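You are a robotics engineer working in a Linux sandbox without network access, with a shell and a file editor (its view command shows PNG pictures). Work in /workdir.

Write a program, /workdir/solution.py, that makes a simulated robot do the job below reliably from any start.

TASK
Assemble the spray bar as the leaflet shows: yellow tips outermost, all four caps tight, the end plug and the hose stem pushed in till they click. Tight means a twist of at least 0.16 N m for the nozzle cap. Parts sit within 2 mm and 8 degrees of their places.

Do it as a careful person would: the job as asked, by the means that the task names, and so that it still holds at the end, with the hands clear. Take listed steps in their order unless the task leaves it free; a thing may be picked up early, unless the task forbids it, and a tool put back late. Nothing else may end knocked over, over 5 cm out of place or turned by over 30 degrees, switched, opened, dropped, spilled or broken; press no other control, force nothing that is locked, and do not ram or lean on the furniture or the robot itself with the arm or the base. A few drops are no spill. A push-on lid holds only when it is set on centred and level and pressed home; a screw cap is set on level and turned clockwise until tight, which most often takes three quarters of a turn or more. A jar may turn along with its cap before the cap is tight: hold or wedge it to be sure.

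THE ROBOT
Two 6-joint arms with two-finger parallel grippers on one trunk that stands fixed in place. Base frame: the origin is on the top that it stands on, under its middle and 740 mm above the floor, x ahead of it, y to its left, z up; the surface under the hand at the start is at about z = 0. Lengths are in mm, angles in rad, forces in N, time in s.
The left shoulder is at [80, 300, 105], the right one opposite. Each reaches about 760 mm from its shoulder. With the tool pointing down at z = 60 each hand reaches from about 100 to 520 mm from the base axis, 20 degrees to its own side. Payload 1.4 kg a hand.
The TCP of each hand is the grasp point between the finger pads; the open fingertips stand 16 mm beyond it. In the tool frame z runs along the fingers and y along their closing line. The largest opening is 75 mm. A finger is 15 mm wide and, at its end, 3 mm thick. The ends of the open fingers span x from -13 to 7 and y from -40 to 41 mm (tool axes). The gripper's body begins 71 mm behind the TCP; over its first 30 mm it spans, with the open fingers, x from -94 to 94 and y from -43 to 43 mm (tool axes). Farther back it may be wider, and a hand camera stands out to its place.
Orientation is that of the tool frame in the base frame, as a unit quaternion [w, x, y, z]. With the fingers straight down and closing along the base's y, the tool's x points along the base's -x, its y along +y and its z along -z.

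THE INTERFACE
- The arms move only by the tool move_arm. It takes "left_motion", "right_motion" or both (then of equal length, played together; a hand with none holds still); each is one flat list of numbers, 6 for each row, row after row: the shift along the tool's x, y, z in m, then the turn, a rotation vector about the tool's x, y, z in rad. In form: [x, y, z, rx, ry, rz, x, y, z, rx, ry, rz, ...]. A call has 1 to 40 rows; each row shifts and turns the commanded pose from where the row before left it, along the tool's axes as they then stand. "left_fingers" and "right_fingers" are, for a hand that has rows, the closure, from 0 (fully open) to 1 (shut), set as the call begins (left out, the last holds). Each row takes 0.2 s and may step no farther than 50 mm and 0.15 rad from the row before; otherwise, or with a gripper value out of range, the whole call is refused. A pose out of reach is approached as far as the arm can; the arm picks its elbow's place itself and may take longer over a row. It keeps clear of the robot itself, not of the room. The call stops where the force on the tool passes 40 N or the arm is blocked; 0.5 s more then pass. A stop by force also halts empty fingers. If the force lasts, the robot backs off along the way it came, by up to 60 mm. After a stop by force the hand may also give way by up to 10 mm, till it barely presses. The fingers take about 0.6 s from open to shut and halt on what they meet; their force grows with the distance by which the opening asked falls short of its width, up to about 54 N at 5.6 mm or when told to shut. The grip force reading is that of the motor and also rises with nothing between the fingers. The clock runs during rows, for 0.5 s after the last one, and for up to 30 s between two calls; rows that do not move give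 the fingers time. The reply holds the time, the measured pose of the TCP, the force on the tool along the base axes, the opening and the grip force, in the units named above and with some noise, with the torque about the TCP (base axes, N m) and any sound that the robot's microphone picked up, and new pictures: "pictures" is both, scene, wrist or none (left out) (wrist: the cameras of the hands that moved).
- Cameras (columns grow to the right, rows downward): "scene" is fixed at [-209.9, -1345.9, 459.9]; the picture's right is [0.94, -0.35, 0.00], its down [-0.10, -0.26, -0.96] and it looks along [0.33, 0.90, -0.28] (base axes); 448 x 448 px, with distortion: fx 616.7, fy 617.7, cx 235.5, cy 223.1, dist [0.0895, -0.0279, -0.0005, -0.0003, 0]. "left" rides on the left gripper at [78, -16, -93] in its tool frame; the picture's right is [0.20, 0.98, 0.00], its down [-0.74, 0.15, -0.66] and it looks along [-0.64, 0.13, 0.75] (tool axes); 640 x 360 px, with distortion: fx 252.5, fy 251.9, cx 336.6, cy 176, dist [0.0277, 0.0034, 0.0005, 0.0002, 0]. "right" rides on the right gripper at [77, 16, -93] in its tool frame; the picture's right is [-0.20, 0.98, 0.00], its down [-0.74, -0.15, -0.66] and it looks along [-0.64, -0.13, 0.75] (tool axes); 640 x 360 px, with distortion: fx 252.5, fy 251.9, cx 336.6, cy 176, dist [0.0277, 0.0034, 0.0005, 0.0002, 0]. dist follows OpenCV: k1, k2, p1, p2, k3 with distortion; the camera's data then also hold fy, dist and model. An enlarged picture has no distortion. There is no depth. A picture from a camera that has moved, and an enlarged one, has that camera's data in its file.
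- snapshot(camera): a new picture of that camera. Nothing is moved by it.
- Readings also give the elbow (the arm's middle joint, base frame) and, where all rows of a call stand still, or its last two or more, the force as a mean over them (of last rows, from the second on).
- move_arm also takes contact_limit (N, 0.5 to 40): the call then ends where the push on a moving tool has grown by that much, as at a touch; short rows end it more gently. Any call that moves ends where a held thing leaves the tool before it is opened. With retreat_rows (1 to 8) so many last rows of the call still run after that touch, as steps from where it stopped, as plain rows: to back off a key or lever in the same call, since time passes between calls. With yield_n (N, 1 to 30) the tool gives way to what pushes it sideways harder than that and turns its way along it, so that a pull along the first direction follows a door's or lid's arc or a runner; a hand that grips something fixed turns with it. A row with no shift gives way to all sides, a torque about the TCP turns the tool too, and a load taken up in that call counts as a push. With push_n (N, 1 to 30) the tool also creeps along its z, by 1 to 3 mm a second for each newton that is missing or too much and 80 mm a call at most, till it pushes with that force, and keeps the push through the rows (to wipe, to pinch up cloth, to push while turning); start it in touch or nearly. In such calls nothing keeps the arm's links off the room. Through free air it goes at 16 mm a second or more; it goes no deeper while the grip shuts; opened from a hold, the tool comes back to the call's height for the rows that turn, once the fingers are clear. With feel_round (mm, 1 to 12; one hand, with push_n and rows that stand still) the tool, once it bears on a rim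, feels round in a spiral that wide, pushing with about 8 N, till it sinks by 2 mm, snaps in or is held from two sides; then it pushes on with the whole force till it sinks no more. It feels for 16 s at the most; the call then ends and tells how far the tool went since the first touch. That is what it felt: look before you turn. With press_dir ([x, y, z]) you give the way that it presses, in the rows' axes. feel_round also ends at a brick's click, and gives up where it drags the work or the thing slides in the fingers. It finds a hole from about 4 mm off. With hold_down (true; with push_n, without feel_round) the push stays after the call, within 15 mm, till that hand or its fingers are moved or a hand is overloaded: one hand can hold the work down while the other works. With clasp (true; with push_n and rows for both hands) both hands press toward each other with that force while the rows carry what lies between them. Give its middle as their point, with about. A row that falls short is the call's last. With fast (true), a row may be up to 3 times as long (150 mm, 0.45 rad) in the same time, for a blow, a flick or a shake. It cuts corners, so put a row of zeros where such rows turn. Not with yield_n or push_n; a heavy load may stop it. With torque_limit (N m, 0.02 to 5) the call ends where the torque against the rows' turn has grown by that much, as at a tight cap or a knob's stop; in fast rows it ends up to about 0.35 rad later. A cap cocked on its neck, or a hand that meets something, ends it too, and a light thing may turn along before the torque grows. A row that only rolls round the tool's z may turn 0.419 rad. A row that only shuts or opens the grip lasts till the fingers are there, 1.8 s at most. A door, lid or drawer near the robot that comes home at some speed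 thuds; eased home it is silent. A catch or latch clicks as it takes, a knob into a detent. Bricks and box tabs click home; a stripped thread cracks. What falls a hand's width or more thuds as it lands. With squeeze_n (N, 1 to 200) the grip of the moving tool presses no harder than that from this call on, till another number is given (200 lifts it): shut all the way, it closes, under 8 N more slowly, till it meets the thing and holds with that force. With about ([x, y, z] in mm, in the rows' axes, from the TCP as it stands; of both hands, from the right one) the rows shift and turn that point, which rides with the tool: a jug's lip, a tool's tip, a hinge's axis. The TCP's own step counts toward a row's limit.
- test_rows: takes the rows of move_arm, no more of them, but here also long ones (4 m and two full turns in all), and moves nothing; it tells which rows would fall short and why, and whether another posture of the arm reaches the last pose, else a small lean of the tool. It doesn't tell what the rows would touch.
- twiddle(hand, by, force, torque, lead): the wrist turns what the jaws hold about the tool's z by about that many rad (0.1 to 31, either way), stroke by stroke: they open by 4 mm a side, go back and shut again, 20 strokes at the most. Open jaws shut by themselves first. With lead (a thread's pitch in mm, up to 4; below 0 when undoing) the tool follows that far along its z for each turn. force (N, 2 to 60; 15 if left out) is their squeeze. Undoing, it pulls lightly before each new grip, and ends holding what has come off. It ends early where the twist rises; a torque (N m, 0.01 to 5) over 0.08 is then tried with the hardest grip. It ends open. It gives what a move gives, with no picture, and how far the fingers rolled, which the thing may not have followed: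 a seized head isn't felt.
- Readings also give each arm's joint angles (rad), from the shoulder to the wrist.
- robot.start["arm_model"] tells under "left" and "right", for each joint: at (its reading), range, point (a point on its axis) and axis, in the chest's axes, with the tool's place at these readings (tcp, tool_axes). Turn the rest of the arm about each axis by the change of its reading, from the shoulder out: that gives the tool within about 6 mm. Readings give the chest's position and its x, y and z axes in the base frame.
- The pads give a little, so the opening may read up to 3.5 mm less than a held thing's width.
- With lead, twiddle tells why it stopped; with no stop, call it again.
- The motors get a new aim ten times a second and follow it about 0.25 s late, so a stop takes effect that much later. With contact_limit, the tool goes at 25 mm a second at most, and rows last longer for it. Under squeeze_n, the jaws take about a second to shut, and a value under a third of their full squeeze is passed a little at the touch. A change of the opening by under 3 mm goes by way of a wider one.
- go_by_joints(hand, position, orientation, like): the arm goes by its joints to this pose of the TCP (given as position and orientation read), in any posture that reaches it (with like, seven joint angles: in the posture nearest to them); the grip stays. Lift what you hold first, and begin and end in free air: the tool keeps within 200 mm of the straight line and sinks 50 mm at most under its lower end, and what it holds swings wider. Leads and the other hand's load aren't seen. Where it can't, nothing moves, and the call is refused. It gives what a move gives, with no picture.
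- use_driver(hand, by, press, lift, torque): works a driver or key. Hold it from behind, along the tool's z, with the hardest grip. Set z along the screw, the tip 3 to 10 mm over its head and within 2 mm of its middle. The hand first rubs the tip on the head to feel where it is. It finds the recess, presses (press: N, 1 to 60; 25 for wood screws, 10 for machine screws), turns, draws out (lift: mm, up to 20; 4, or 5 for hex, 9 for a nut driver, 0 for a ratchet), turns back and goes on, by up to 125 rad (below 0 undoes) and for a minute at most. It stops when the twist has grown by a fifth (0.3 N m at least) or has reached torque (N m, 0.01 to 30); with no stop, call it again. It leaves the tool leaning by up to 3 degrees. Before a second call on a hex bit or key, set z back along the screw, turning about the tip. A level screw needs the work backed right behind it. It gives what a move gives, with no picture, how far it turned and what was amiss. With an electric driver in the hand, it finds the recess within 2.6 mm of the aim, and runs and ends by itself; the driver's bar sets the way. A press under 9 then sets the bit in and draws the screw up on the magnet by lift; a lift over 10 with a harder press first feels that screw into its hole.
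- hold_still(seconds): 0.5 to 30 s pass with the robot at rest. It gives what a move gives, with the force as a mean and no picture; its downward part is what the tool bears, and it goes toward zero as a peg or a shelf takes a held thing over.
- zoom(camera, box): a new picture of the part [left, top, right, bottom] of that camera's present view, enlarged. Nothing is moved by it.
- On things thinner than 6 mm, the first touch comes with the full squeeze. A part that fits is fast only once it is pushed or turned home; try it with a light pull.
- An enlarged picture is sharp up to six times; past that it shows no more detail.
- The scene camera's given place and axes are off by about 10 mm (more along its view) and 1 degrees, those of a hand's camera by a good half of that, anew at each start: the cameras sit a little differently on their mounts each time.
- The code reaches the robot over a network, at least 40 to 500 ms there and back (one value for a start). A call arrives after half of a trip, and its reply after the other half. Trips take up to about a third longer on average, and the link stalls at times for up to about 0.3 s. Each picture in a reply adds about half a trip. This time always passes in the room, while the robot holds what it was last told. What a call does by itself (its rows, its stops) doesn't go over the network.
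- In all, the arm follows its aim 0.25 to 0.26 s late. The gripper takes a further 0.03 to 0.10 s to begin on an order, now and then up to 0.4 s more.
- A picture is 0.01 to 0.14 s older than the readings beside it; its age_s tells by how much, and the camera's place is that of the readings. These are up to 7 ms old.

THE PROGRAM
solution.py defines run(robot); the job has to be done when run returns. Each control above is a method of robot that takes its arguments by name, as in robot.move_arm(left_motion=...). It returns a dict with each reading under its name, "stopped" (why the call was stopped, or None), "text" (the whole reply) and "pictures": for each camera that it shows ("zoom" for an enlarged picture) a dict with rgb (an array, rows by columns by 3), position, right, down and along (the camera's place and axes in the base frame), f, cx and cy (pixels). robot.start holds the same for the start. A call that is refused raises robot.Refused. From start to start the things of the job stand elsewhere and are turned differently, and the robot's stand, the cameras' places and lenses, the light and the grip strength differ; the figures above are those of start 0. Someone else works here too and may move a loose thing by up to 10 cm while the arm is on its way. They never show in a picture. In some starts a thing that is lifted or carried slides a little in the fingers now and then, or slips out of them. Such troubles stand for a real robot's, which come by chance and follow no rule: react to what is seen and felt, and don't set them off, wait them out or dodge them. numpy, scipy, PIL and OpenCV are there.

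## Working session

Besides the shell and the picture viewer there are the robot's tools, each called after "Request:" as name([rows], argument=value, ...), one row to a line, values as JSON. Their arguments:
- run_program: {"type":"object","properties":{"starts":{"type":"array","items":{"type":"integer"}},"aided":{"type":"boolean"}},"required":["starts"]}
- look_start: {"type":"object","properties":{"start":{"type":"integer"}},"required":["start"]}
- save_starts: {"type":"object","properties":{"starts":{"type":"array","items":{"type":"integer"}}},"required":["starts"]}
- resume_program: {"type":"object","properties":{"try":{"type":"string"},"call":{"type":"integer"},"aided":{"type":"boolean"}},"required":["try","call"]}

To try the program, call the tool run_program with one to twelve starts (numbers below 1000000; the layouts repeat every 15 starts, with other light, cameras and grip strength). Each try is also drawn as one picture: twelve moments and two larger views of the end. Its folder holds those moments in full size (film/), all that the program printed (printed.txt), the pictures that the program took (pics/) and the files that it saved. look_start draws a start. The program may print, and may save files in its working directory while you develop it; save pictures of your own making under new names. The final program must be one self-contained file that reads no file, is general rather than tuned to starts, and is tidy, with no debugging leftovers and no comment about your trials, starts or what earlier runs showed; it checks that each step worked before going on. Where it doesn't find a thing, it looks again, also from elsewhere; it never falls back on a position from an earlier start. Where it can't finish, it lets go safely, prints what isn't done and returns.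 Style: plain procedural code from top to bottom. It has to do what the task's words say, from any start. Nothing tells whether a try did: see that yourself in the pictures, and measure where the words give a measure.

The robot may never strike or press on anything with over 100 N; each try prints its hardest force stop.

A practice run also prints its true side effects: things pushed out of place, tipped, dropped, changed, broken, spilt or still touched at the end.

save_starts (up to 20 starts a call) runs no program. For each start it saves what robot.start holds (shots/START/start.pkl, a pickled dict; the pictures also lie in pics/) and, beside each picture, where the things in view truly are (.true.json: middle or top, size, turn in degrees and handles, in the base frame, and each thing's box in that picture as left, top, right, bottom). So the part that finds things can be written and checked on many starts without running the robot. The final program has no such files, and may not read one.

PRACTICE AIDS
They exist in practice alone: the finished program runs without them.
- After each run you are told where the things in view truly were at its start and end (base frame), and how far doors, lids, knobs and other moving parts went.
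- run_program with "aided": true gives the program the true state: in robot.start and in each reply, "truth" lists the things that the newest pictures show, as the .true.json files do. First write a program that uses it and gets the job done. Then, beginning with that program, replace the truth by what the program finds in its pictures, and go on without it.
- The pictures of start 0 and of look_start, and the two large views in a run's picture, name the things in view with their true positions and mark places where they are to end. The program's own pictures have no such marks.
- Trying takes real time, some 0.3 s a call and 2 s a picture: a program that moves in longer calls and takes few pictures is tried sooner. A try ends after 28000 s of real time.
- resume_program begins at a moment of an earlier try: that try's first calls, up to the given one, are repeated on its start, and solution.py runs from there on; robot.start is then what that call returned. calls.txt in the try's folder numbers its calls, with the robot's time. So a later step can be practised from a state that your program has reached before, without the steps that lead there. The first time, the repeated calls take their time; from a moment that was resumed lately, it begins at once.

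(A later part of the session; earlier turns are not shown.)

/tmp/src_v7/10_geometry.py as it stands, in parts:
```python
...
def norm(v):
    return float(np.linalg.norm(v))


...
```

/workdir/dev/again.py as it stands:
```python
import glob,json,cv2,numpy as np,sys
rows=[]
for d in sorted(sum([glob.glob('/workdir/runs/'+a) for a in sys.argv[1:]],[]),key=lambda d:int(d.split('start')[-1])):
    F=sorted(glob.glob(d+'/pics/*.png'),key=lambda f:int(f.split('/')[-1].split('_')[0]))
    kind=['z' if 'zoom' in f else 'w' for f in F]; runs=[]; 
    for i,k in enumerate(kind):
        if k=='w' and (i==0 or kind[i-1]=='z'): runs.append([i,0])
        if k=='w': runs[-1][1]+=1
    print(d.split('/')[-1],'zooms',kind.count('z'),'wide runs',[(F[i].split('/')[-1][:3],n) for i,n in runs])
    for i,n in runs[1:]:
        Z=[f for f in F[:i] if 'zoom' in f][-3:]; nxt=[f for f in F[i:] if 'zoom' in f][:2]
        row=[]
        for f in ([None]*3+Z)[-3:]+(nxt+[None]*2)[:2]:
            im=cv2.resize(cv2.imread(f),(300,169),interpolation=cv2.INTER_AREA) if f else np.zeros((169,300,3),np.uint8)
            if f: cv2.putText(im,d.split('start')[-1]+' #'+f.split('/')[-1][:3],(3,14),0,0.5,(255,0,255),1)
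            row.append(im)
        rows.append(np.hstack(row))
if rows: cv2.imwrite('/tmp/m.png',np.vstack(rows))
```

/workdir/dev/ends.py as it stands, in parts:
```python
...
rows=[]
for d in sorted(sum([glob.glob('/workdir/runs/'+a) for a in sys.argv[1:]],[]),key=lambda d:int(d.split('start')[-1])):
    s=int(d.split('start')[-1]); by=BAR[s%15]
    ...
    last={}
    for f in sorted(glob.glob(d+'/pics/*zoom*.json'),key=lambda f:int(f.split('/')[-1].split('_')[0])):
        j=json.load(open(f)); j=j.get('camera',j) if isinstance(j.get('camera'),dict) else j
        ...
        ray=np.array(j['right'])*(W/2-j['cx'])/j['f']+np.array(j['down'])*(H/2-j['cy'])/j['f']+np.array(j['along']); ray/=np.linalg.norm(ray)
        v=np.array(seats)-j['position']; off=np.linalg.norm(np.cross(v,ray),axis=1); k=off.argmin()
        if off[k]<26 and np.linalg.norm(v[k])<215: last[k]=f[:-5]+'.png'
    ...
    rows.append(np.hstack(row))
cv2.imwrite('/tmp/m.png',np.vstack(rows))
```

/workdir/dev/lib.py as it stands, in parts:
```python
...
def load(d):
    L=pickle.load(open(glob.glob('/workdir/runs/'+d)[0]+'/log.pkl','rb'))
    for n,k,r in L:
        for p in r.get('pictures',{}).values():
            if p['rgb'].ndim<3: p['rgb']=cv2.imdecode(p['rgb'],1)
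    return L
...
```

Request:
run_program(starts=[256,258,259,260,276,278,280,282,283,284,285,287])

```text
start 256: the program ran to its end; ended at 1070 s after 497 calls; force stops 0; side effects: none; picture: runs/076_start256/film.png
truly, at the start (base frame, mm): tip filter middle [73.0, 42.0, 15.0], turned 158.0 degrees; spray tip middle [197.0, -638.0, 11.0], turned 121.0 degrees; tip filter middle [148.0, -98.0, 15.0], turned 42.0 degrees; spray tip middle [119.0, -432.0, 11.0], turned 53.0 degrees; tip filter middle [167.0, -220.0, 15.0], turned 161.0 degrees; spray tip middle [435.0, -458.0, 11.0], turned -99.0 degrees; tip filter middle [137.0, 26.0, 15.0], turned 61.0 degrees; spray tip middle [148.0, -379.0, 11.0], turned 140.0 degrees; nozzle cap middle [264.0, -109.0, 11.0], turned 123.0 degrees; nozzle cap middle [420.0, -145.0, 11.0], turned -117.0 degrees; nozzle cap middle [433.0, -379.0, 11.0], turned -11.0 degrees; nozzle cap middle [396.0, -509.0, 11.0], turned 155.0 degrees; end plug middle [334.0, -21.0, 10.0], turned -111.0 degrees; hose stem middle [309.0, -577.0, 10.0], turned 139.0 degrees; spray bar leaflet middle [582.0, -248.0, 133.0], turned -88.0 degrees
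truly, at the end (base frame, mm): tip filter middle [340.0, -143.0, 69.0], turned 127.0 degrees; spray tip middle [340.0, -377.0, 89.0], turned 92.0 degrees; tip filter middle [340.0, -299.0, 69.0], turned 41.0 degrees; spray tip middle [340.0, -221.0, 89.0], turned -173.0 degrees; spray tip middle [340.0, -299.0, 89.0], turned 172.0 degrees; tip filter middle [340.0, -221.0, 69.0], turned -45.0 degrees; spray tip middle [339.0, -143.0, 89.0], turned 156.0 degrees; nozzle cap middle [340.0, -143.0, 79.0], turned 178.0 degrees; nozzle cap middle [340.0, -221.0, 79.0], turned 91.0 degrees; nozzle cap middle [340.0, -299.0, 79.0], turned 0.0 degrees; nozzle cap middle [340.0, -377.0, 79.0], turned 165.0 degrees; end plug middle [340.0, -90.0, 40.0], turned 180.0 degrees; hose stem middle [340.0, -439.0, 40.0], turned 180.0 degrees; spray bar leaflet middle [582.0, -248.0, 133.0], turned -88.0 degrees
The spray bar is assembled.

start 258: the program ran to its end; ended at 1110 s after 556 calls; force stops 0; side effects: none; picture: runs/076_start258/film.png
truly, at the start (base frame, mm): tip filter middle [307.0, 187.0, 15.0], turned -111.0 degrees; spray tip middle [155.0, 0.0, 11.0], turned 143.0 degrees; tip filter middle [366.0, 112.0, 15.0], turned -59.0 degrees; spray tip middle [277.0, -343.0, 11.0], turned 54.0 degrees; tip filter middle [434.0, -47.0, 15.0], turned -170.0 degrees; spray tip middle [417.0, -137.0, 11.0], turned -57.0 degrees; tip filter middle [7.0, 184.0, 15.0], turned 146.0 degrees; nozzle cap middle [399.0, 166.0, 11.0], turned 71.0 degrees; nozzle cap middle [149.0, 138.0, 11.0], turned 148.0 degrees; nozzle cap middle [423.0, -244.0, 11.0], turned -74.0 degrees; nozzle cap middle [282.0, -52.0, 11.0], turned -47.0 degrees;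 end plug middle [305.0, 105.0, 10.0], turned -119.0 degrees; hose stem middle [323.0, -269.0, 10.0], turned 178.0 degrees; spray bar leaflet middle [589.0, -100.0, 133.0], turned -90.0 degrees
truly, at the end (base frame, mm): tip filter middle [340.0, 57.0, 69.0], turned -66.0 degrees; spray tip middle [340.0, 57.0, 89.0], turned -82.0 degrees; tip filter middle [340.0, -99.0, 69.0], turned 14.0 degrees; spray tip middle [340.0, -99.0, 89.0], turned 68.0 degrees; tip filter middle [340.0, -177.0, 69.0], turned 147.0 degrees; spray tip middle [340.0, -21.0, 89.0], turned 32.0 degrees; tip filter middle [340.0, -21.0, 69.0], turned -171.0 degrees; spray tip middle [339.0, -177.0, 89.0], turned -40.0 degrees; nozzle cap middle [340.0, 57.0, 79.0], turned 179.0 degrees; nozzle cap middle [340.0, -21.0, 79.0], turned 59.0 degrees; nozzle cap middle [340.0, -177.0, 79.0], turned 44.0 degrees; nozzle cap middle [340.0, -99.0, 79.0], turned 90.0 degrees; end plug middle [340.0, 110.0, 40.0], turned 180.0 degrees; hose stem middle [340.0, -239.0, 40.0], turned 1.0 degrees; clear strainer dome middle [230.0, -760.0, 29.0], turned -90.0 degrees; blue ring nut middle [320.0, -740.0, 9.0], turned -90.0 degrees
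The spray bar is assembled.

start 259: the program ran to its end; ended at 1219 s after 585 calls; force stops 0; side effects: none; picture: runs/076_start259/film.png
truly, at the start (base frame, mm): tip filter middle [31.0, 142.0, 15.0], turned 98.0 degrees; spray tip middle [305.0, -327.0, 11.0], turned -24.0 degrees; tip filter middle [182.0, 211.0, 15.0], turned -135.0 degrees; spray tip middle [377.0, -441.0, 11.0], turned -117.0 degrees; tip filter middle [457.0, -209.0, 15.0], turned 18.0 degrees; spray tip middle [449.0, -25.0, 11.0], turned -124.0 degrees; tip filter middle [81.0, -152.0, 15.0], turned 41.0 degrees; spray tip middle [404.0, -28.0, 11.0], turned -78.0 degrees; nozzle cap middle [253.0, 241.0, 11.0], turned 157.0 degrees; nozzle cap middle [103.0, -65.0, 11.0], turned -102.0 degrees; nozzle cap middle [383.0, -297.0, 11.0], turned -55.0 degrees; end plug middle [382.0, 258.0, 10.0], turned -97.0 degrees; hose stem middle [434.0, -331.0, 10.0], turned 142.0 degrees; spray bar leaflet middle [595.0, -92.0, 133.0], turned -87.0 degrees
truly, at the end (base frame, mm): tip filter middle [340.0, -21.0, 69.0], turned -144.0 degrees; spray tip middle [340.0, -176.0, 89.0], turned 37.0 degrees; spray tip middle [340.0, -99.0, 89.0], turned 63.0 degrees; spray tip middle [340.0, -21.0, 89.0], turned -169.0 degrees; tip filter middle [340.0, -99.0, 69.0], turned 55.0 degrees; spray tip middle [340.0, 57.0, 89.0], turned -140.0 degrees; nozzle cap middle [340.0, 57.0, 79.0], turned 120.0 degrees; nozzle cap middle [340.0, -21.0, 79.0], turned -118.0 degrees; nozzle cap middle [340.0, -177.0, 79.0], turned 91.0 degrees; nozzle cap middle [340.0, -99.0, 79.0], turned 45.0 degrees; end plug middle [340.0, 110.0, 40.0], turned 179.0 degrees; hose stem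 middle [340.0, -239.0, 40.0], turned 179.0 degrees; clear strainer dome middle [230.0, -760.0, 29.0], turned -90.0 degrees; blue ring nut middle [320.0, -740.0, 9.0], turned -90.0 degrees; clogged screen middle [410.0, -740.0, 25.0], turned -90.0 degrees
The spray bar is assembled.

start 260: the program ran to its end; ended at 1033 s after 499 calls; force stops 0; side effects: none; picture: runs/076_start260/film.png
truly, at the start (base frame, mm): tip filter middle [283.0, -178.0, 15.0], turned 16.0 degrees; spray tip middle [466.0, -374.0, 11.0], turned 168.0 degrees; tip filter middle [301.0, 173.0, 15.0], turned -90.0 degrees; spray tip middle [188.0, -450.0, 11.0], turned 45.0 degrees; tip filter middle [142.0, 15.0, 15.0], turned -43.0 degrees; spray tip middle [75.0, -456.0, 11.0], turned 68.0 degrees; tip filter middle [160.0, -29.0, 15.0], turned 101.0 degrees; spray tip middle [421.0, -500.0, 11.0], turned -72.0 degrees; nozzle cap middle [234.0, 248.0, 11.0], turned -126.0 degrees; nozzle cap middle [452.0, -49.0, 11.0], turned 178.0 degrees; nozzle cap middle [379.0, -430.0, 11.0], turned -93.0 degrees; nozzle cap middle [440.0, -126.0, 11.0], turned 109.0 degrees; end plug middle [464.0, 121.0, 10.0], turned -116.0 degrees; hose stem middle [290.0, -477.0, 10.0], turned 118.0 degrees; spray bar leaflet middle [606.0, -246.0, 133.0], turned -88.0 degrees
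truly, at the end (base frame, mm): tip filter middle [340.0, -277.0, 69.0], turned -103.0 degrees; spray tip middle [340.0, -43.0, 89.0], turned -147.0 degrees; tip filter middle [340.0, -43.0, 69.0], turned -105.0 degrees; spray tip middle [340.0, -121.0, 89.0], turned 165.0 degrees; tip filter middle [340.0, -121.0, 69.0], turned -117.0 degrees; spray tip middle [340.0, -199.0, 89.0], turned -112.0 degrees; tip filter middle [340.0, -199.0, 69.0], turned -52.0 degrees; spray tip middle [340.0, -277.0, 89.0], turned -71.0 degrees; nozzle cap middle [340.0, -43.0, 79.0], turned 138.0 degrees; nozzle cap middle [340.0, -121.0, 79.0], turned -109.0 degrees; nozzle cap middle [340.0, -277.0, 79.0], turned 24.0 degrees; nozzle cap middle [340.0, -199.0, 79.0], turned -150.0 degrees; end plug middle [340.0, 10.0, 40.0], turned 180.0 degrees; hose stem middle [340.0, -339.0, 40.0], turned 1.0 degrees; clear strainer dome middle [230.0, -860.0, 29.0], turned -90.0 degrees; clogged screen middle [410.0, -840.0, 25.0], turned -90.0 degrees
The spray bar is assembled.

start 276: the program ran to its end; ended at 1297 s after 717 calls; force stops 0; side effects: none; picture: runs/076_start276/film.png
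truly, at the start (base frame, mm): tip filter middle [419.0, -106.0, 15.0], turned 148.0 degrees; spray tip middle [204.0, -364.0, 11.0], turned 69.0 degrees; tip filter middle [150.0, 107.0, 15.0], turned 124.0 degrees; spray tip middle [406.0, 121.0, 11.0], turned -1.0 degrees; tip filter middle [460.0, 37.0, 15.0], turned -18.0 degrees; spray tip middle [277.0, -23.0, 11.0], turned -126.0 degrees; tip filter middle [111.0, 33.0, 15.0], turned 120.0 degrees; spray tip middle [128.0, -116.0, 11.0], turned -129.0 degrees; nozzle cap middle [418.0, 232.0, 11.0], turned -88.0 degrees; nozzle cap middle [37.0, 161.0, 11.0], turned -170.0 degrees; nozzle cap middle [271.0, -237.0, 11.0], turned -6.0 degrees; nozzle cap middle [126.0, -47.0, 11.0], turned -26.0 degrees; end plug middle [480.0, 319.0, 10.0], turned -128.0 degrees; hose stem middle [449.0, -228.0, 10.0], turned 169.0 degrees; spray bar leaflet middle [595.0, 68.0, 133.0], turned -91.0 degrees; clogged screen middle [410.0, -640.0, 25.0], turned -90.0 degrees
truly, at the end (base frame, mm): tip filter middle [340.0, -77.0, 69.0], turned 173.0 degrees; spray tip middle [339.0, -77.0, 89.0], turned -126.0 degrees; tip filter middle [340.0, 157.0, 69.0], turned -103.0 degrees; spray tip middle [340.0, 79.0, 89.0], turned 59.0 degrees; tip filter middle [340.0, 1.0, 69.0], turned -4.0 degrees; spray tip middle [340.0, 1.0, 89.0], turned 9.0 degrees; tip filter middle [340.0, 79.0, 69.0], turned 151.0 degrees; spray tip middle [340.0, 157.0, 89.0], turned -56.0 degrees; nozzle cap middle [340.0, 157.0, 79.0], turned 141.0 degrees; nozzle cap middle [340.0, 1.0, 79.0], turned 49.0 degrees; nozzle cap middle [340.0, -77.0, 79.0], turned 46.0 degrees; nozzle cap middle [340.0, 79.0, 79.0], turned 164.0 degrees; end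 plug middle [340.0, 210.0, 40.0], turned 179.0 degrees; hose stem middle [340.0, -139.0, 40.0], turned 3.0 degrees; clear strainer dome middle [230.0, -660.0, 29.0], turned -90.0 degrees; blue ring nut middle [320.0, -640.0, 9.0], turned -90.0 degrees
The spray bar is assembled.

start 278: the program ran to its end; ended at 1504 s after 660 calls; force stops 0; side effects: none; picture: runs/076_start278/film.png
truly, at the start (base frame, mm): tip filter middle [184.0, -193.0, 7.0], turned 115.0 degrees; tip filter middle [382.0, 28.0, 15.0], turned 156.0 degrees; spray tip middle [135.0, -60.0, 11.0], turned -100.0 degrees; tip filter middle [278.0, -143.0, 15.0], turned -84.0 degrees; spray tip middle [415.0, -98.0, 11.0], turned 131.0 degrees; tip filter middle [380.0, -352.0, 15.0], turned 16.0 degrees; spray tip middle [405.0, -230.0, 11.0], turned -157.0 degrees; nozzle cap middle [520.0, 98.0, 11.0], turned -179.0 degrees; nozzle cap middle [287.0, -13.0, 11.0], turned -161.0 degrees; nozzle cap middle [348.0, -463.0, 11.0], turned 77.0 degrees; nozzle cap middle [45.0, -450.0, 11.0], turned 123.0 degrees; end plug middle [268.0, 127.0, 10.0], turned -92.0 degrees; spray bar leaflet middle [581.0, -223.0, 133.0], turned -96.0 degrees
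truly, at the end (base frame, mm): spray tip middle [340.0, -93.0, 89.0], turned 47.0 degrees; spray tip middle [339.0, -171.0, 89.0], turned -131.0 degrees; spray tip middle [340.0, -249.0, 89.0], turned -154.0 degrees; spray tip middle [339.0, -327.0, 89.0], turned -83.0 degrees; nozzle cap middle [340.0, -93.0, 79.0], turned -62.0 degrees; nozzle cap middle [340.0, -171.0, 79.0], turned -150.0 degrees; nozzle cap middle [340.0, -327.0, 79.0], turned -136.0 degrees; nozzle cap middle [340.0, -249.0, 79.0], turned -179.0 degrees; end plug middle [340.0, -40.0, 40.0], turned 180.0 degrees; hose stem middle [340.0, -389.0, 40.0], turned 0.0 degrees; clear strainer dome middle [230.0, -910.0, 29.0], turned -90.0 degrees; clogged screen middle [410.0, -890.0, 25.0], turned -90.0 degrees
The spray bar is assembled.

start 280: the program ran to its end; ended at 984 s after 518 calls; force stops 0; side effects: none; picture: runs/076_start280/film.png
truly, at the start (base frame, mm): tip filter middle [263.0, -86.0, 15.0], turned -14.0 degrees; spray tip middle [263.0, 259.0, 11.0], turned 22.0 degrees; tip filter middle [271.0, 57.0, 15.0], turned 143.0 degrees; spray tip middle [389.0, -174.0, 11.0], turned -161.0 degrees; tip filter middle [219.0, 350.0, 15.0], turned -42.0 degrees; spray tip middle [412.0, 147.0, 11.0], turned -125.0 degrees; tip filter middle [161.0, -163.0, 15.0], turned -129.0 degrees; spray tip middle [118.0, -5.0, 11.0], turned -155.0 degrees; nozzle cap middle [197.0, 423.0, 11.0], turned 15.0 degrees; nozzle cap middle [422.0, 212.0, 11.0], turned 3.0 degrees; nozzle cap middle [427.0, -4.0, 11.0], turned 106.0 degrees; nozzle cap middle [322.0, -325.0, 11.0], turned 158.0 degrees; end plug middle [279.0, 329.0, 10.0], turned -124.0 degrees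; hose stem middle [517.0, -218.0, 10.0], turned 107.0 degrees; spray bar leaflet middle [611.0, 84.0, 133.0], turned -90.0 degrees; clogged screen middle [410.0, -640.0, 25.0], turned -90.0 degrees
truly, at the end (base frame, mm): tip filter middle [340.0, 1.0, 69.0], turned 31.0 degrees; spray tip middle [340.0, 157.0, 89.0], turned -38.0 degrees; tip filter middle [340.0, 79.0, 69.0], turned -173.0 degrees; spray tip middle [340.0, 1.0, 89.0], turned -56.0 degrees; spray tip middle [340.0, 79.0, 89.0], turned -94.0 degrees; tip filter middle [340.0, -77.0, 69.0], turned -83.0 degrees; spray tip middle [340.0, -77.0, 89.0], turned -153.0 degrees; nozzle cap middle [340.0, 157.0, 79.0], turned -14.0 degrees; nozzle cap middle [340.0, 79.0, 79.0], turned -14.0 degrees; nozzle cap middle [340.0, 1.0, 79.0], turned 16.0 degrees; nozzle cap middle [340.0, -77.0, 79.0], turned -91.0 degrees; end plug middle [340.0, 210.0, 40.0], turned 2.0 degrees; hose stem middle [340.0, -139.0, 40.0], turned 179.0 degrees; clear strainer dome middle [230.0, -660.0, 29.0], turned -90.0 degrees; blue ring nut middle [320.0, -640.0, 9.0], turned -90.0 degrees; clogged screen middle [410.0, -640.0, 25.0], turned -90.0 degrees
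The spray bar is assembled.

start 282: the program ran to its end; ended at 1020 s after 505 calls; force stops 0; side effects: none; picture: runs/076_start282/film.png
truly, at the start (base frame, mm): tip filter middle [282.0, 205.0, 15.0], turned -30.0 degrees; spray tip middle [229.0, -93.0, 15.0], turned -100.0 degrees; tip filter middle [274.0, 151.0, 15.0], turned -1.0 degrees; spray tip middle [138.0, -21.0, 11.0], turned 13.0 degrees; tip filter middle [165.0, 46.0, 15.0], turned -36.0 degrees; spray tip middle [402.0, 64.0, 11.0], turned -60.0 degrees; tip filter middle [454.0, -49.0, 15.0], turned 133.0 degrees; spray tip middle [161.0, 250.0, 11.0], turned -22.0 degrees; nozzle cap middle [435.0, 326.0, 11.0], turned -106.0 degrees; nozzle cap middle [440.0, 135.0, 11.0], turned 101.0 degrees; nozzle cap middle [94.0, -115.0, 11.0], turned 40.0 degrees; nozzle cap middle [312.0, -189.0, 11.0], turned -147.0 degrees; end plug middle [355.0, 340.0, 10.0], turned -130.0 degrees; hose stem middle [315.0, -64.0, 10.0], turned 168.0 degrees; clogged screen middle [410.0, -540.0, 25.0], turned -90.0 degrees; spray bar leaflet middle [603.0, 121.0, 133.0], turned -88.0 degrees
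truly, at the end (base frame, mm): tip filter middle [340.0, 179.0, 69.0], turned 29.0 degrees; spray tip middle [340.0, 22.0, 89.0], turned -99.0 degrees; tip filter middle [340.0, 257.0, 69.0], turned 100.0 degrees; spray tip middle [340.0, 101.0, 89.0], turned 58.0 degrees; tip filter middle [340.0, 101.0, 69.0], turned 98.0 degrees; spray tip middle [340.0, 179.0, 89.0], turned 29.0 degrees; tip filter middle [340.0, 23.0, 69.0], turned 162.0 degrees; spray tip middle [339.0, 257.0, 89.0], turned -37.0 degrees; nozzle cap middle [340.0, 257.0, 79.0], turned -165.0 degrees; nozzle cap middle [340.0, 179.0, 79.0], turned 165.0 degrees; nozzle cap middle [340.0, 101.0, 79.0], turned 150.0 degrees; nozzle cap middle [340.0, 23.0, 79.0], turned -104.0 degrees; end plug middle [340.0, 310.0, 40.0], turned 180.0 degrees; hose stem middle [340.0, -39.0, 40.0], turned 2.0 degrees; clear strainer dome middle [230.0, -560.0, 29.0], turned -90.0 degrees; blue ring nut middle [320.0, -540.0, 9.0], turned -90.0 degrees
The spray bar is assembled.

start 283: the program ran to its end; ended at 1105 s after 509 calls; force stops 0; side effects: none; picture: runs/076_start283/film.png
truly, at the start (base frame, mm): tip filter middle [249.0, 230.0, 15.0], turned 128.0 degrees; spray tip middle [283.0, -90.0, 11.0], turned 69.0 degrees; tip filter middle [280.0, -203.0, 15.0], turned -91.0 degrees; spray tip middle [165.0, -345.0, 11.0], turned -158.0 degrees; tip filter middle [313.0, 11.0, 15.0], turned 157.0 degrees; spray tip middle [441.0, -335.0, 11.0], turned 58.0 degrees; nozzle cap middle [320.0, 151.0, 11.0], turned 48.0 degrees; nozzle cap middle [369.0, 31.0, 11.0], turned -109.0 degrees; nozzle cap middle [278.0, -397.0, 11.0], turned -99.0 degrees; nozzle cap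 middle [127.0, -531.0, 11.0], turned 147.0 degrees; end plug middle [416.0, 160.0, 10.0], turned -79.0 degrees; hose stem middle [413.0, -416.0, 10.0], turned 135.0 degrees; spray bar leaflet middle [579.0, -75.0, 133.0], turned -94.0 degrees
truly, at the end (base frame, mm): tip filter middle [340.0, -43.0, 69.0], turned 68.0 degrees; spray tip middle [340.0, -43.0, 89.0], turned 115.0 degrees; tip filter middle [340.0, -277.0, 69.0], turned -160.0 degrees; spray tip middle [340.0, -121.0, 89.0], turned 127.0 degrees; tip filter middle [340.0, -199.0, 69.0], turned -157.0 degrees; spray tip middle [340.0, -199.0, 89.0], turned -159.0 degrees; tip filter middle [340.0, -121.0, 69.0], turned -160.0 degrees; spray tip middle [340.0, -277.0, 89.0], turned 177.0 degrees; nozzle cap middle [340.0, -43.0, 79.0], turned -59.0 degrees; nozzle cap middle [340.0, -199.0, 79.0], turned -149.0 degrees; nozzle cap middle [340.0, -277.0, 79.0], turned -150.0 degrees; end plug middle [340.0, 10.0, 40.0], turned 180.0 degrees; hose stem middle [340.0, -339.0, 40.0], turned 1.0 degrees; blue ring nut middle [320.0, -840.0, 9.0], turned -90.0 degrees; clear strainer dome middle [230.0, -860.0, 29.0], turned -90.0 degrees; clogged screen middle [410.0, -840.0, 25.0], turned -90.0 degrees
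The spray bar is assembled.

start 284: the program ran to its end; ended at 1220 s after 488 calls; force stops 0; side effects: none; picture: runs/076_start284/film.png
truly, at the start (base frame, mm): tip filter middle [274.0, -138.0, 15.0], turned 85.0 degrees; spray tip middle [293.0, -267.0, 11.0], turned 64.0 degrees; tip filter middle [415.0, -338.0, 15.0], turned -112.0 degrees; spray tip middle [473.0, -197.0, 11.0], turned -117.0 degrees; tip filter middle [406.0, -11.0, 15.0], turned -160.0 degrees; spray tip middle [195.0, -565.0, 11.0], turned -14.0 degrees; tip filter middle [412.0, -192.0, 15.0], turned 108.0 degrees; spray tip middle [396.0, -381.0, 11.0], turned 156.0 degrees; nozzle cap middle [452.0, -77.0, 11.0], turned -89.0 degrees; nozzle cap middle [240.0, 111.0, 11.0], turned 146.0 degrees; nozzle cap middle [171.0, -479.0, 11.0], turned -6.0 degrees; nozzle cap middle [392.0, -465.0, 11.0], turned -16.0 degrees; end plug middle [423.0, 66.0, 10.0], turned -146.0 degrees; hose stem middle [351.0, -547.0, 10.0], turned 124.0 degrees; spray bar leaflet middle [604.0, -208.0, 133.0], turned -90.0 degrees
truly, at the end (base frame, mm): tip filter middle [340.0, -171.0, 69.0], turned 12.0 degrees; spray tip middle [340.0, -171.0, 89.0], turned -162.0 degrees; tip filter middle [340.0, -93.0, 69.0], turned -129.0 degrees; tip filter middle [340.0, -249.0, 69.0], turned 124.0 degrees; spray tip middle [340.0, -327.0, 89.0], turned -159.0 degrees; nozzle cap middle [340.0, -171.0, 79.0], turned -154.0 degrees; nozzle cap middle [340.0, -93.0, 79.0], turned 46.0 degrees; nozzle cap middle [340.0, -327.0, 79.0], turned 2.0 degrees; nozzle cap middle [340.0, -249.0, 79.0], turned 2.0 degrees; end plug middle [340.0, -40.0, 40.0], turned 180.0 degrees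; hose stem middle [340.0, -389.0, 40.0], turned 1.0 degrees; clear strainer dome middle [230.0, -910.0, 29.0], turned -90.0 degrees; clogged screen middle [410.0, -890.0, 25.0], turned -90.0 degrees
The spray bar is assembled.

start 285: the program ran to its end; ended at 1133 s after 535 calls; force stops 0; side effects: none; picture: runs/076_start285/film.png
truly, at the start (base frame, mm): tip filter middle [416.0, 106.0, 15.0], turned 86.0 degrees; spray tip middle [258.0, -244.0, 8.0], turned 47.0 degrees; tip filter middle [301.0, -49.0, 15.0], turned -117.0 degrees; spray tip middle [276.0, -568.0, 11.0], turned 135.0 degrees; tip filter middle [432.0, -108.0, 15.0], turned -137.0 degrees; spray tip middle [368.0, -427.0, 11.0], turned 80.0 degrees; tip filter middle [275.0, 15.0, 15.0], turned 47.0 degrees; spray tip middle [259.0, -181.0, 11.0], turned 159.0 degrees; nozzle cap middle [301.0, 205.0, 11.0], turned 19.0 degrees; nozzle cap middle [119.0, -164.0, 11.0], turned 180.0 degrees; nozzle cap middle [163.0, -314.0, 11.0], turned 174.0 degrees; nozzle cap middle [180.0, -172.0, 11.0], turned 14.0 degrees; end plug middle [263.0, 126.0, 10.0], turned -76.0 degrees; hose stem middle [364.0, -552.0, 10.0], turned 170.0 degrees; spray bar leaflet middle [603.0, -139.0, 133.0], turned -86.0 degrees
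truly, at the end (base frame, mm): spray tip middle [340.0, -327.0, 89.0], turned -179.0 degrees; tip filter middle [340.0, -249.0, 69.0], turned -175.0 degrees; spray tip middle [340.0, -249.0, 89.0], turned -104.0 degrees; tip filter middle [340.0, -327.0, 69.0], turned -108.0 degrees; spray tip middle [340.0, -171.0, 89.0], turned 170.0 degrees; tip filter middle [340.0, -171.0, 69.0], turned 62.0 degrees; spray tip middle [340.0, -93.0, 89.0], turned -34.0 degrees; nozzle cap middle [340.0, -93.0, 79.0], turned -88.0 degrees; nozzle cap middle [340.0, -249.0, 79.0], turned -164.0 degrees; nozzle cap middle [340.0, -171.0, 79.0], turned 30.0 degrees; nozzle cap middle [340.0, -327.0, 79.0], turned -8.0 degrees; end plug middle [340.0, -40.0, 40.0], turned 180.0 degrees; hose stem middle [340.0, -389.0, 40.0], turned 0.0 degrees; blue ring nut middle [320.0, -890.0, 9.0], turned -90.0 degrees; clear strainer dome middle [230.0, -910.0, 29.0], turned -90.0 degrees; clogged screen middle [410.0, -890.0, 25.0], turned -90.0 degrees
The spray bar is assembled.

start 287: the program ran to its end; ended at 1044 s after 531 calls; force stops 0; side effects: none; picture: runs/076_start287/film.png
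truly, at the start (base frame, mm): tip filter middle [286.0, 68.0, 15.0], turned 149.0 degrees; spray tip middle [338.0, -462.0, 11.0], turned 30.0 degrees; tip filter middle [167.0, -126.0, 15.0], turned 161.0 degrees; spray tip middle [151.0, -210.0, 11.0], turned -129.0 degrees; tip filter middle [368.0, 144.0, 15.0], turned -34.0 degrees; spray tip middle [138.0, -254.0, 11.0], turned -58.0 degrees; tip filter middle [270.0, -250.0, 15.0], turned -134.0 degrees; spray tip middle [280.0, -86.0, 11.0], turned -69.0 degrees; nozzle cap middle [71.0, -137.0, 11.0], turned -46.0 degrees; nozzle cap middle [275.0, -142.0, 11.0], turned 82.0 degrees; nozzle cap middle [101.0, -502.0, 11.0], turned -12.0 degrees; nozzle cap middle [269.0, -342.0, 11.0], turned 139.0 degrees; end plug middle [403.0, 8.0, 10.0], turned -105.0 degrees; hose stem middle [332.0, -389.0, 10.0], turned 118.0 degrees; spray bar leaflet middle [566.0, -284.0, 133.0], turned -86.0 degrees
truly, at the end (base frame, mm): tip filter middle [340.0, -121.0, 69.0], turned 164.0 degrees; spray tip middle [340.0, -277.0, 89.0], turned -165.0 degrees; tip filter middle [340.0, -199.0, 69.0], turned 14.0 degrees; spray tip middle [340.0, -121.0, 89.0], turned -23.0 degrees; tip filter middle [340.0, -43.0, 69.0], turned -47.0 degrees; spray tip middle [340.0, -199.0, 89.0], turned -133.0 degrees; spray tip middle [340.0, -43.0, 89.0], turned 126.0 degrees; nozzle cap middle [340.0, -121.0, 79.0], turned -74.0 degrees; nozzle cap middle [340.0, -43.0, 79.0], turned 15.0 degrees; nozzle cap middle [340.0, -277.0, 79.0], turned -45.0 degrees; nozzle cap middle [340.0, -199.0, 79.0], turned -149.0 degrees; end plug middle [340.0, 10.0, 40.0], turned 180.0 degrees; hose stem middle [340.0, -339.0, 40.0], turned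 179.0 degrees; blue ring nut middle [320.0, -840.0, 9.0], turned -90.0 degrees; clear strainer dome middle [230.0, -860.0, 29.0], turned -90.0 degrees; clogged screen middle [410.0, -840.0, 25.0], turned -90.0 degrees
The spray bar is assembled.
```

```bash
cd /workdir && python dev/ends.py '076*start25*' '076*start26*' '076*start27*' && cp /tmp/m.png /tmp/ends_a.png && python dev/ends.py '076*start28*' && cp /tmp/m.png /tmp/ends_b.png && python dev/again.py '076*' && cp /tmp/m.png /tmp/again.png
cat > dev/filters.py <<'E'
import sys,glob,json,cv2,numpy as np
BAR={0:-210,1:-260,2:-160,3:-60,4:-60,5:-160,6:40,7:-60,8:-210,9:-60,10:40,11:340,12:140,13:-160,14:-210}
rows=[]
for d in sum([glob.glob('/workdir/runs/'+a) for a in sys.argv[1:]],[]):
    s=int(d.split('start')[-1]); by=BAR[s%15]; seats=[(340,by+y,82) for y in(-117,-39,39,117)]; last={}
    for f in sorted(glob.glob(d+'/pics/*zoom*.json'),key=lambda f:int(f.split('/')[-1].split('_')[0])):
        j=json.load(open(f)); j=j.get('camera',j) if isinstance(j.get('camera'),dict) else j
        im=cv2.imread(f[:-5]+'.png'); H,W=im.shape[:2]
        ray=np.array(j['right'])*(W/2-j['cx'])/j['f']+np.array(j['down'])*(H/2-j['cy'])/j['f']+np.array(j['along']); ray/=np.linalg.norm(ray)
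        v=np.array(seats)-j['position']; off=np.linalg.norm(np.cross(v,ray),axis=1); k=off.argmin()
        c=im[H//8:-H//8,W//3:-W//3].astype(int); green=((c[...,1]>1.4*c[...,2])&(c[...,1]>1.3*c[...,0])&(c[...,1]>50)).mean()
        if off[k]<26 and 90<np.linalg.norm(v[k])<215 and green>0.01: last[k]=f[:-5]+'.png'
    row=[]
    for k in range(4):
        im=cv2.imread(last[k]) if k in last else np.zeros((360,640,3),np.uint8); h,w=im.shape[:2]
        im=cv2.resize(im[:,int(w*.12):int(w*.88)],(250,185),interpolation=cv2.INTER_AREA)
        cv2.putText(im,f"{s} {k+1} #{last.get(k,'/_').split('/')[-1].split('_')[0]}",(3,14),0,0.5,(255,0,255),1); row.append(im)
    rows.append(np.hstack(row))
cv2.imwrite('/tmp/m.png',np.vstack(rows))
E
python dev/filters.py 076_start256 076_start259 076_start278 076_start280 076_start284 076_start285
```

```text
076_start256 zooms 135 wide runs [('000', 39)]
076_start258 zooms 147 wide runs [('000', 39)]
076_start259 zooms 139 wide runs [('000', 39), ('420', 36)]
076_start260 zooms 134 wide runs [('000', 39)]
076_start276 zooms 149 wide runs [('000', 39)]
076_start278 zooms 155 wide runs [('000', 39), ('563', 36)]
076_start280 zooms 133 wide runs [('000', 39)]
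076_start282 zooms 133 wide runs [('000', 39)]
076_start283 zooms 144 wide runs [('000', 39)]
076_start284 zooms 141 wide runs [('000', 39)]
076_start285 zooms 134 wide runs [('000', 39)]
076_start287 zooms 138 wide runs [('000', 39)]
```

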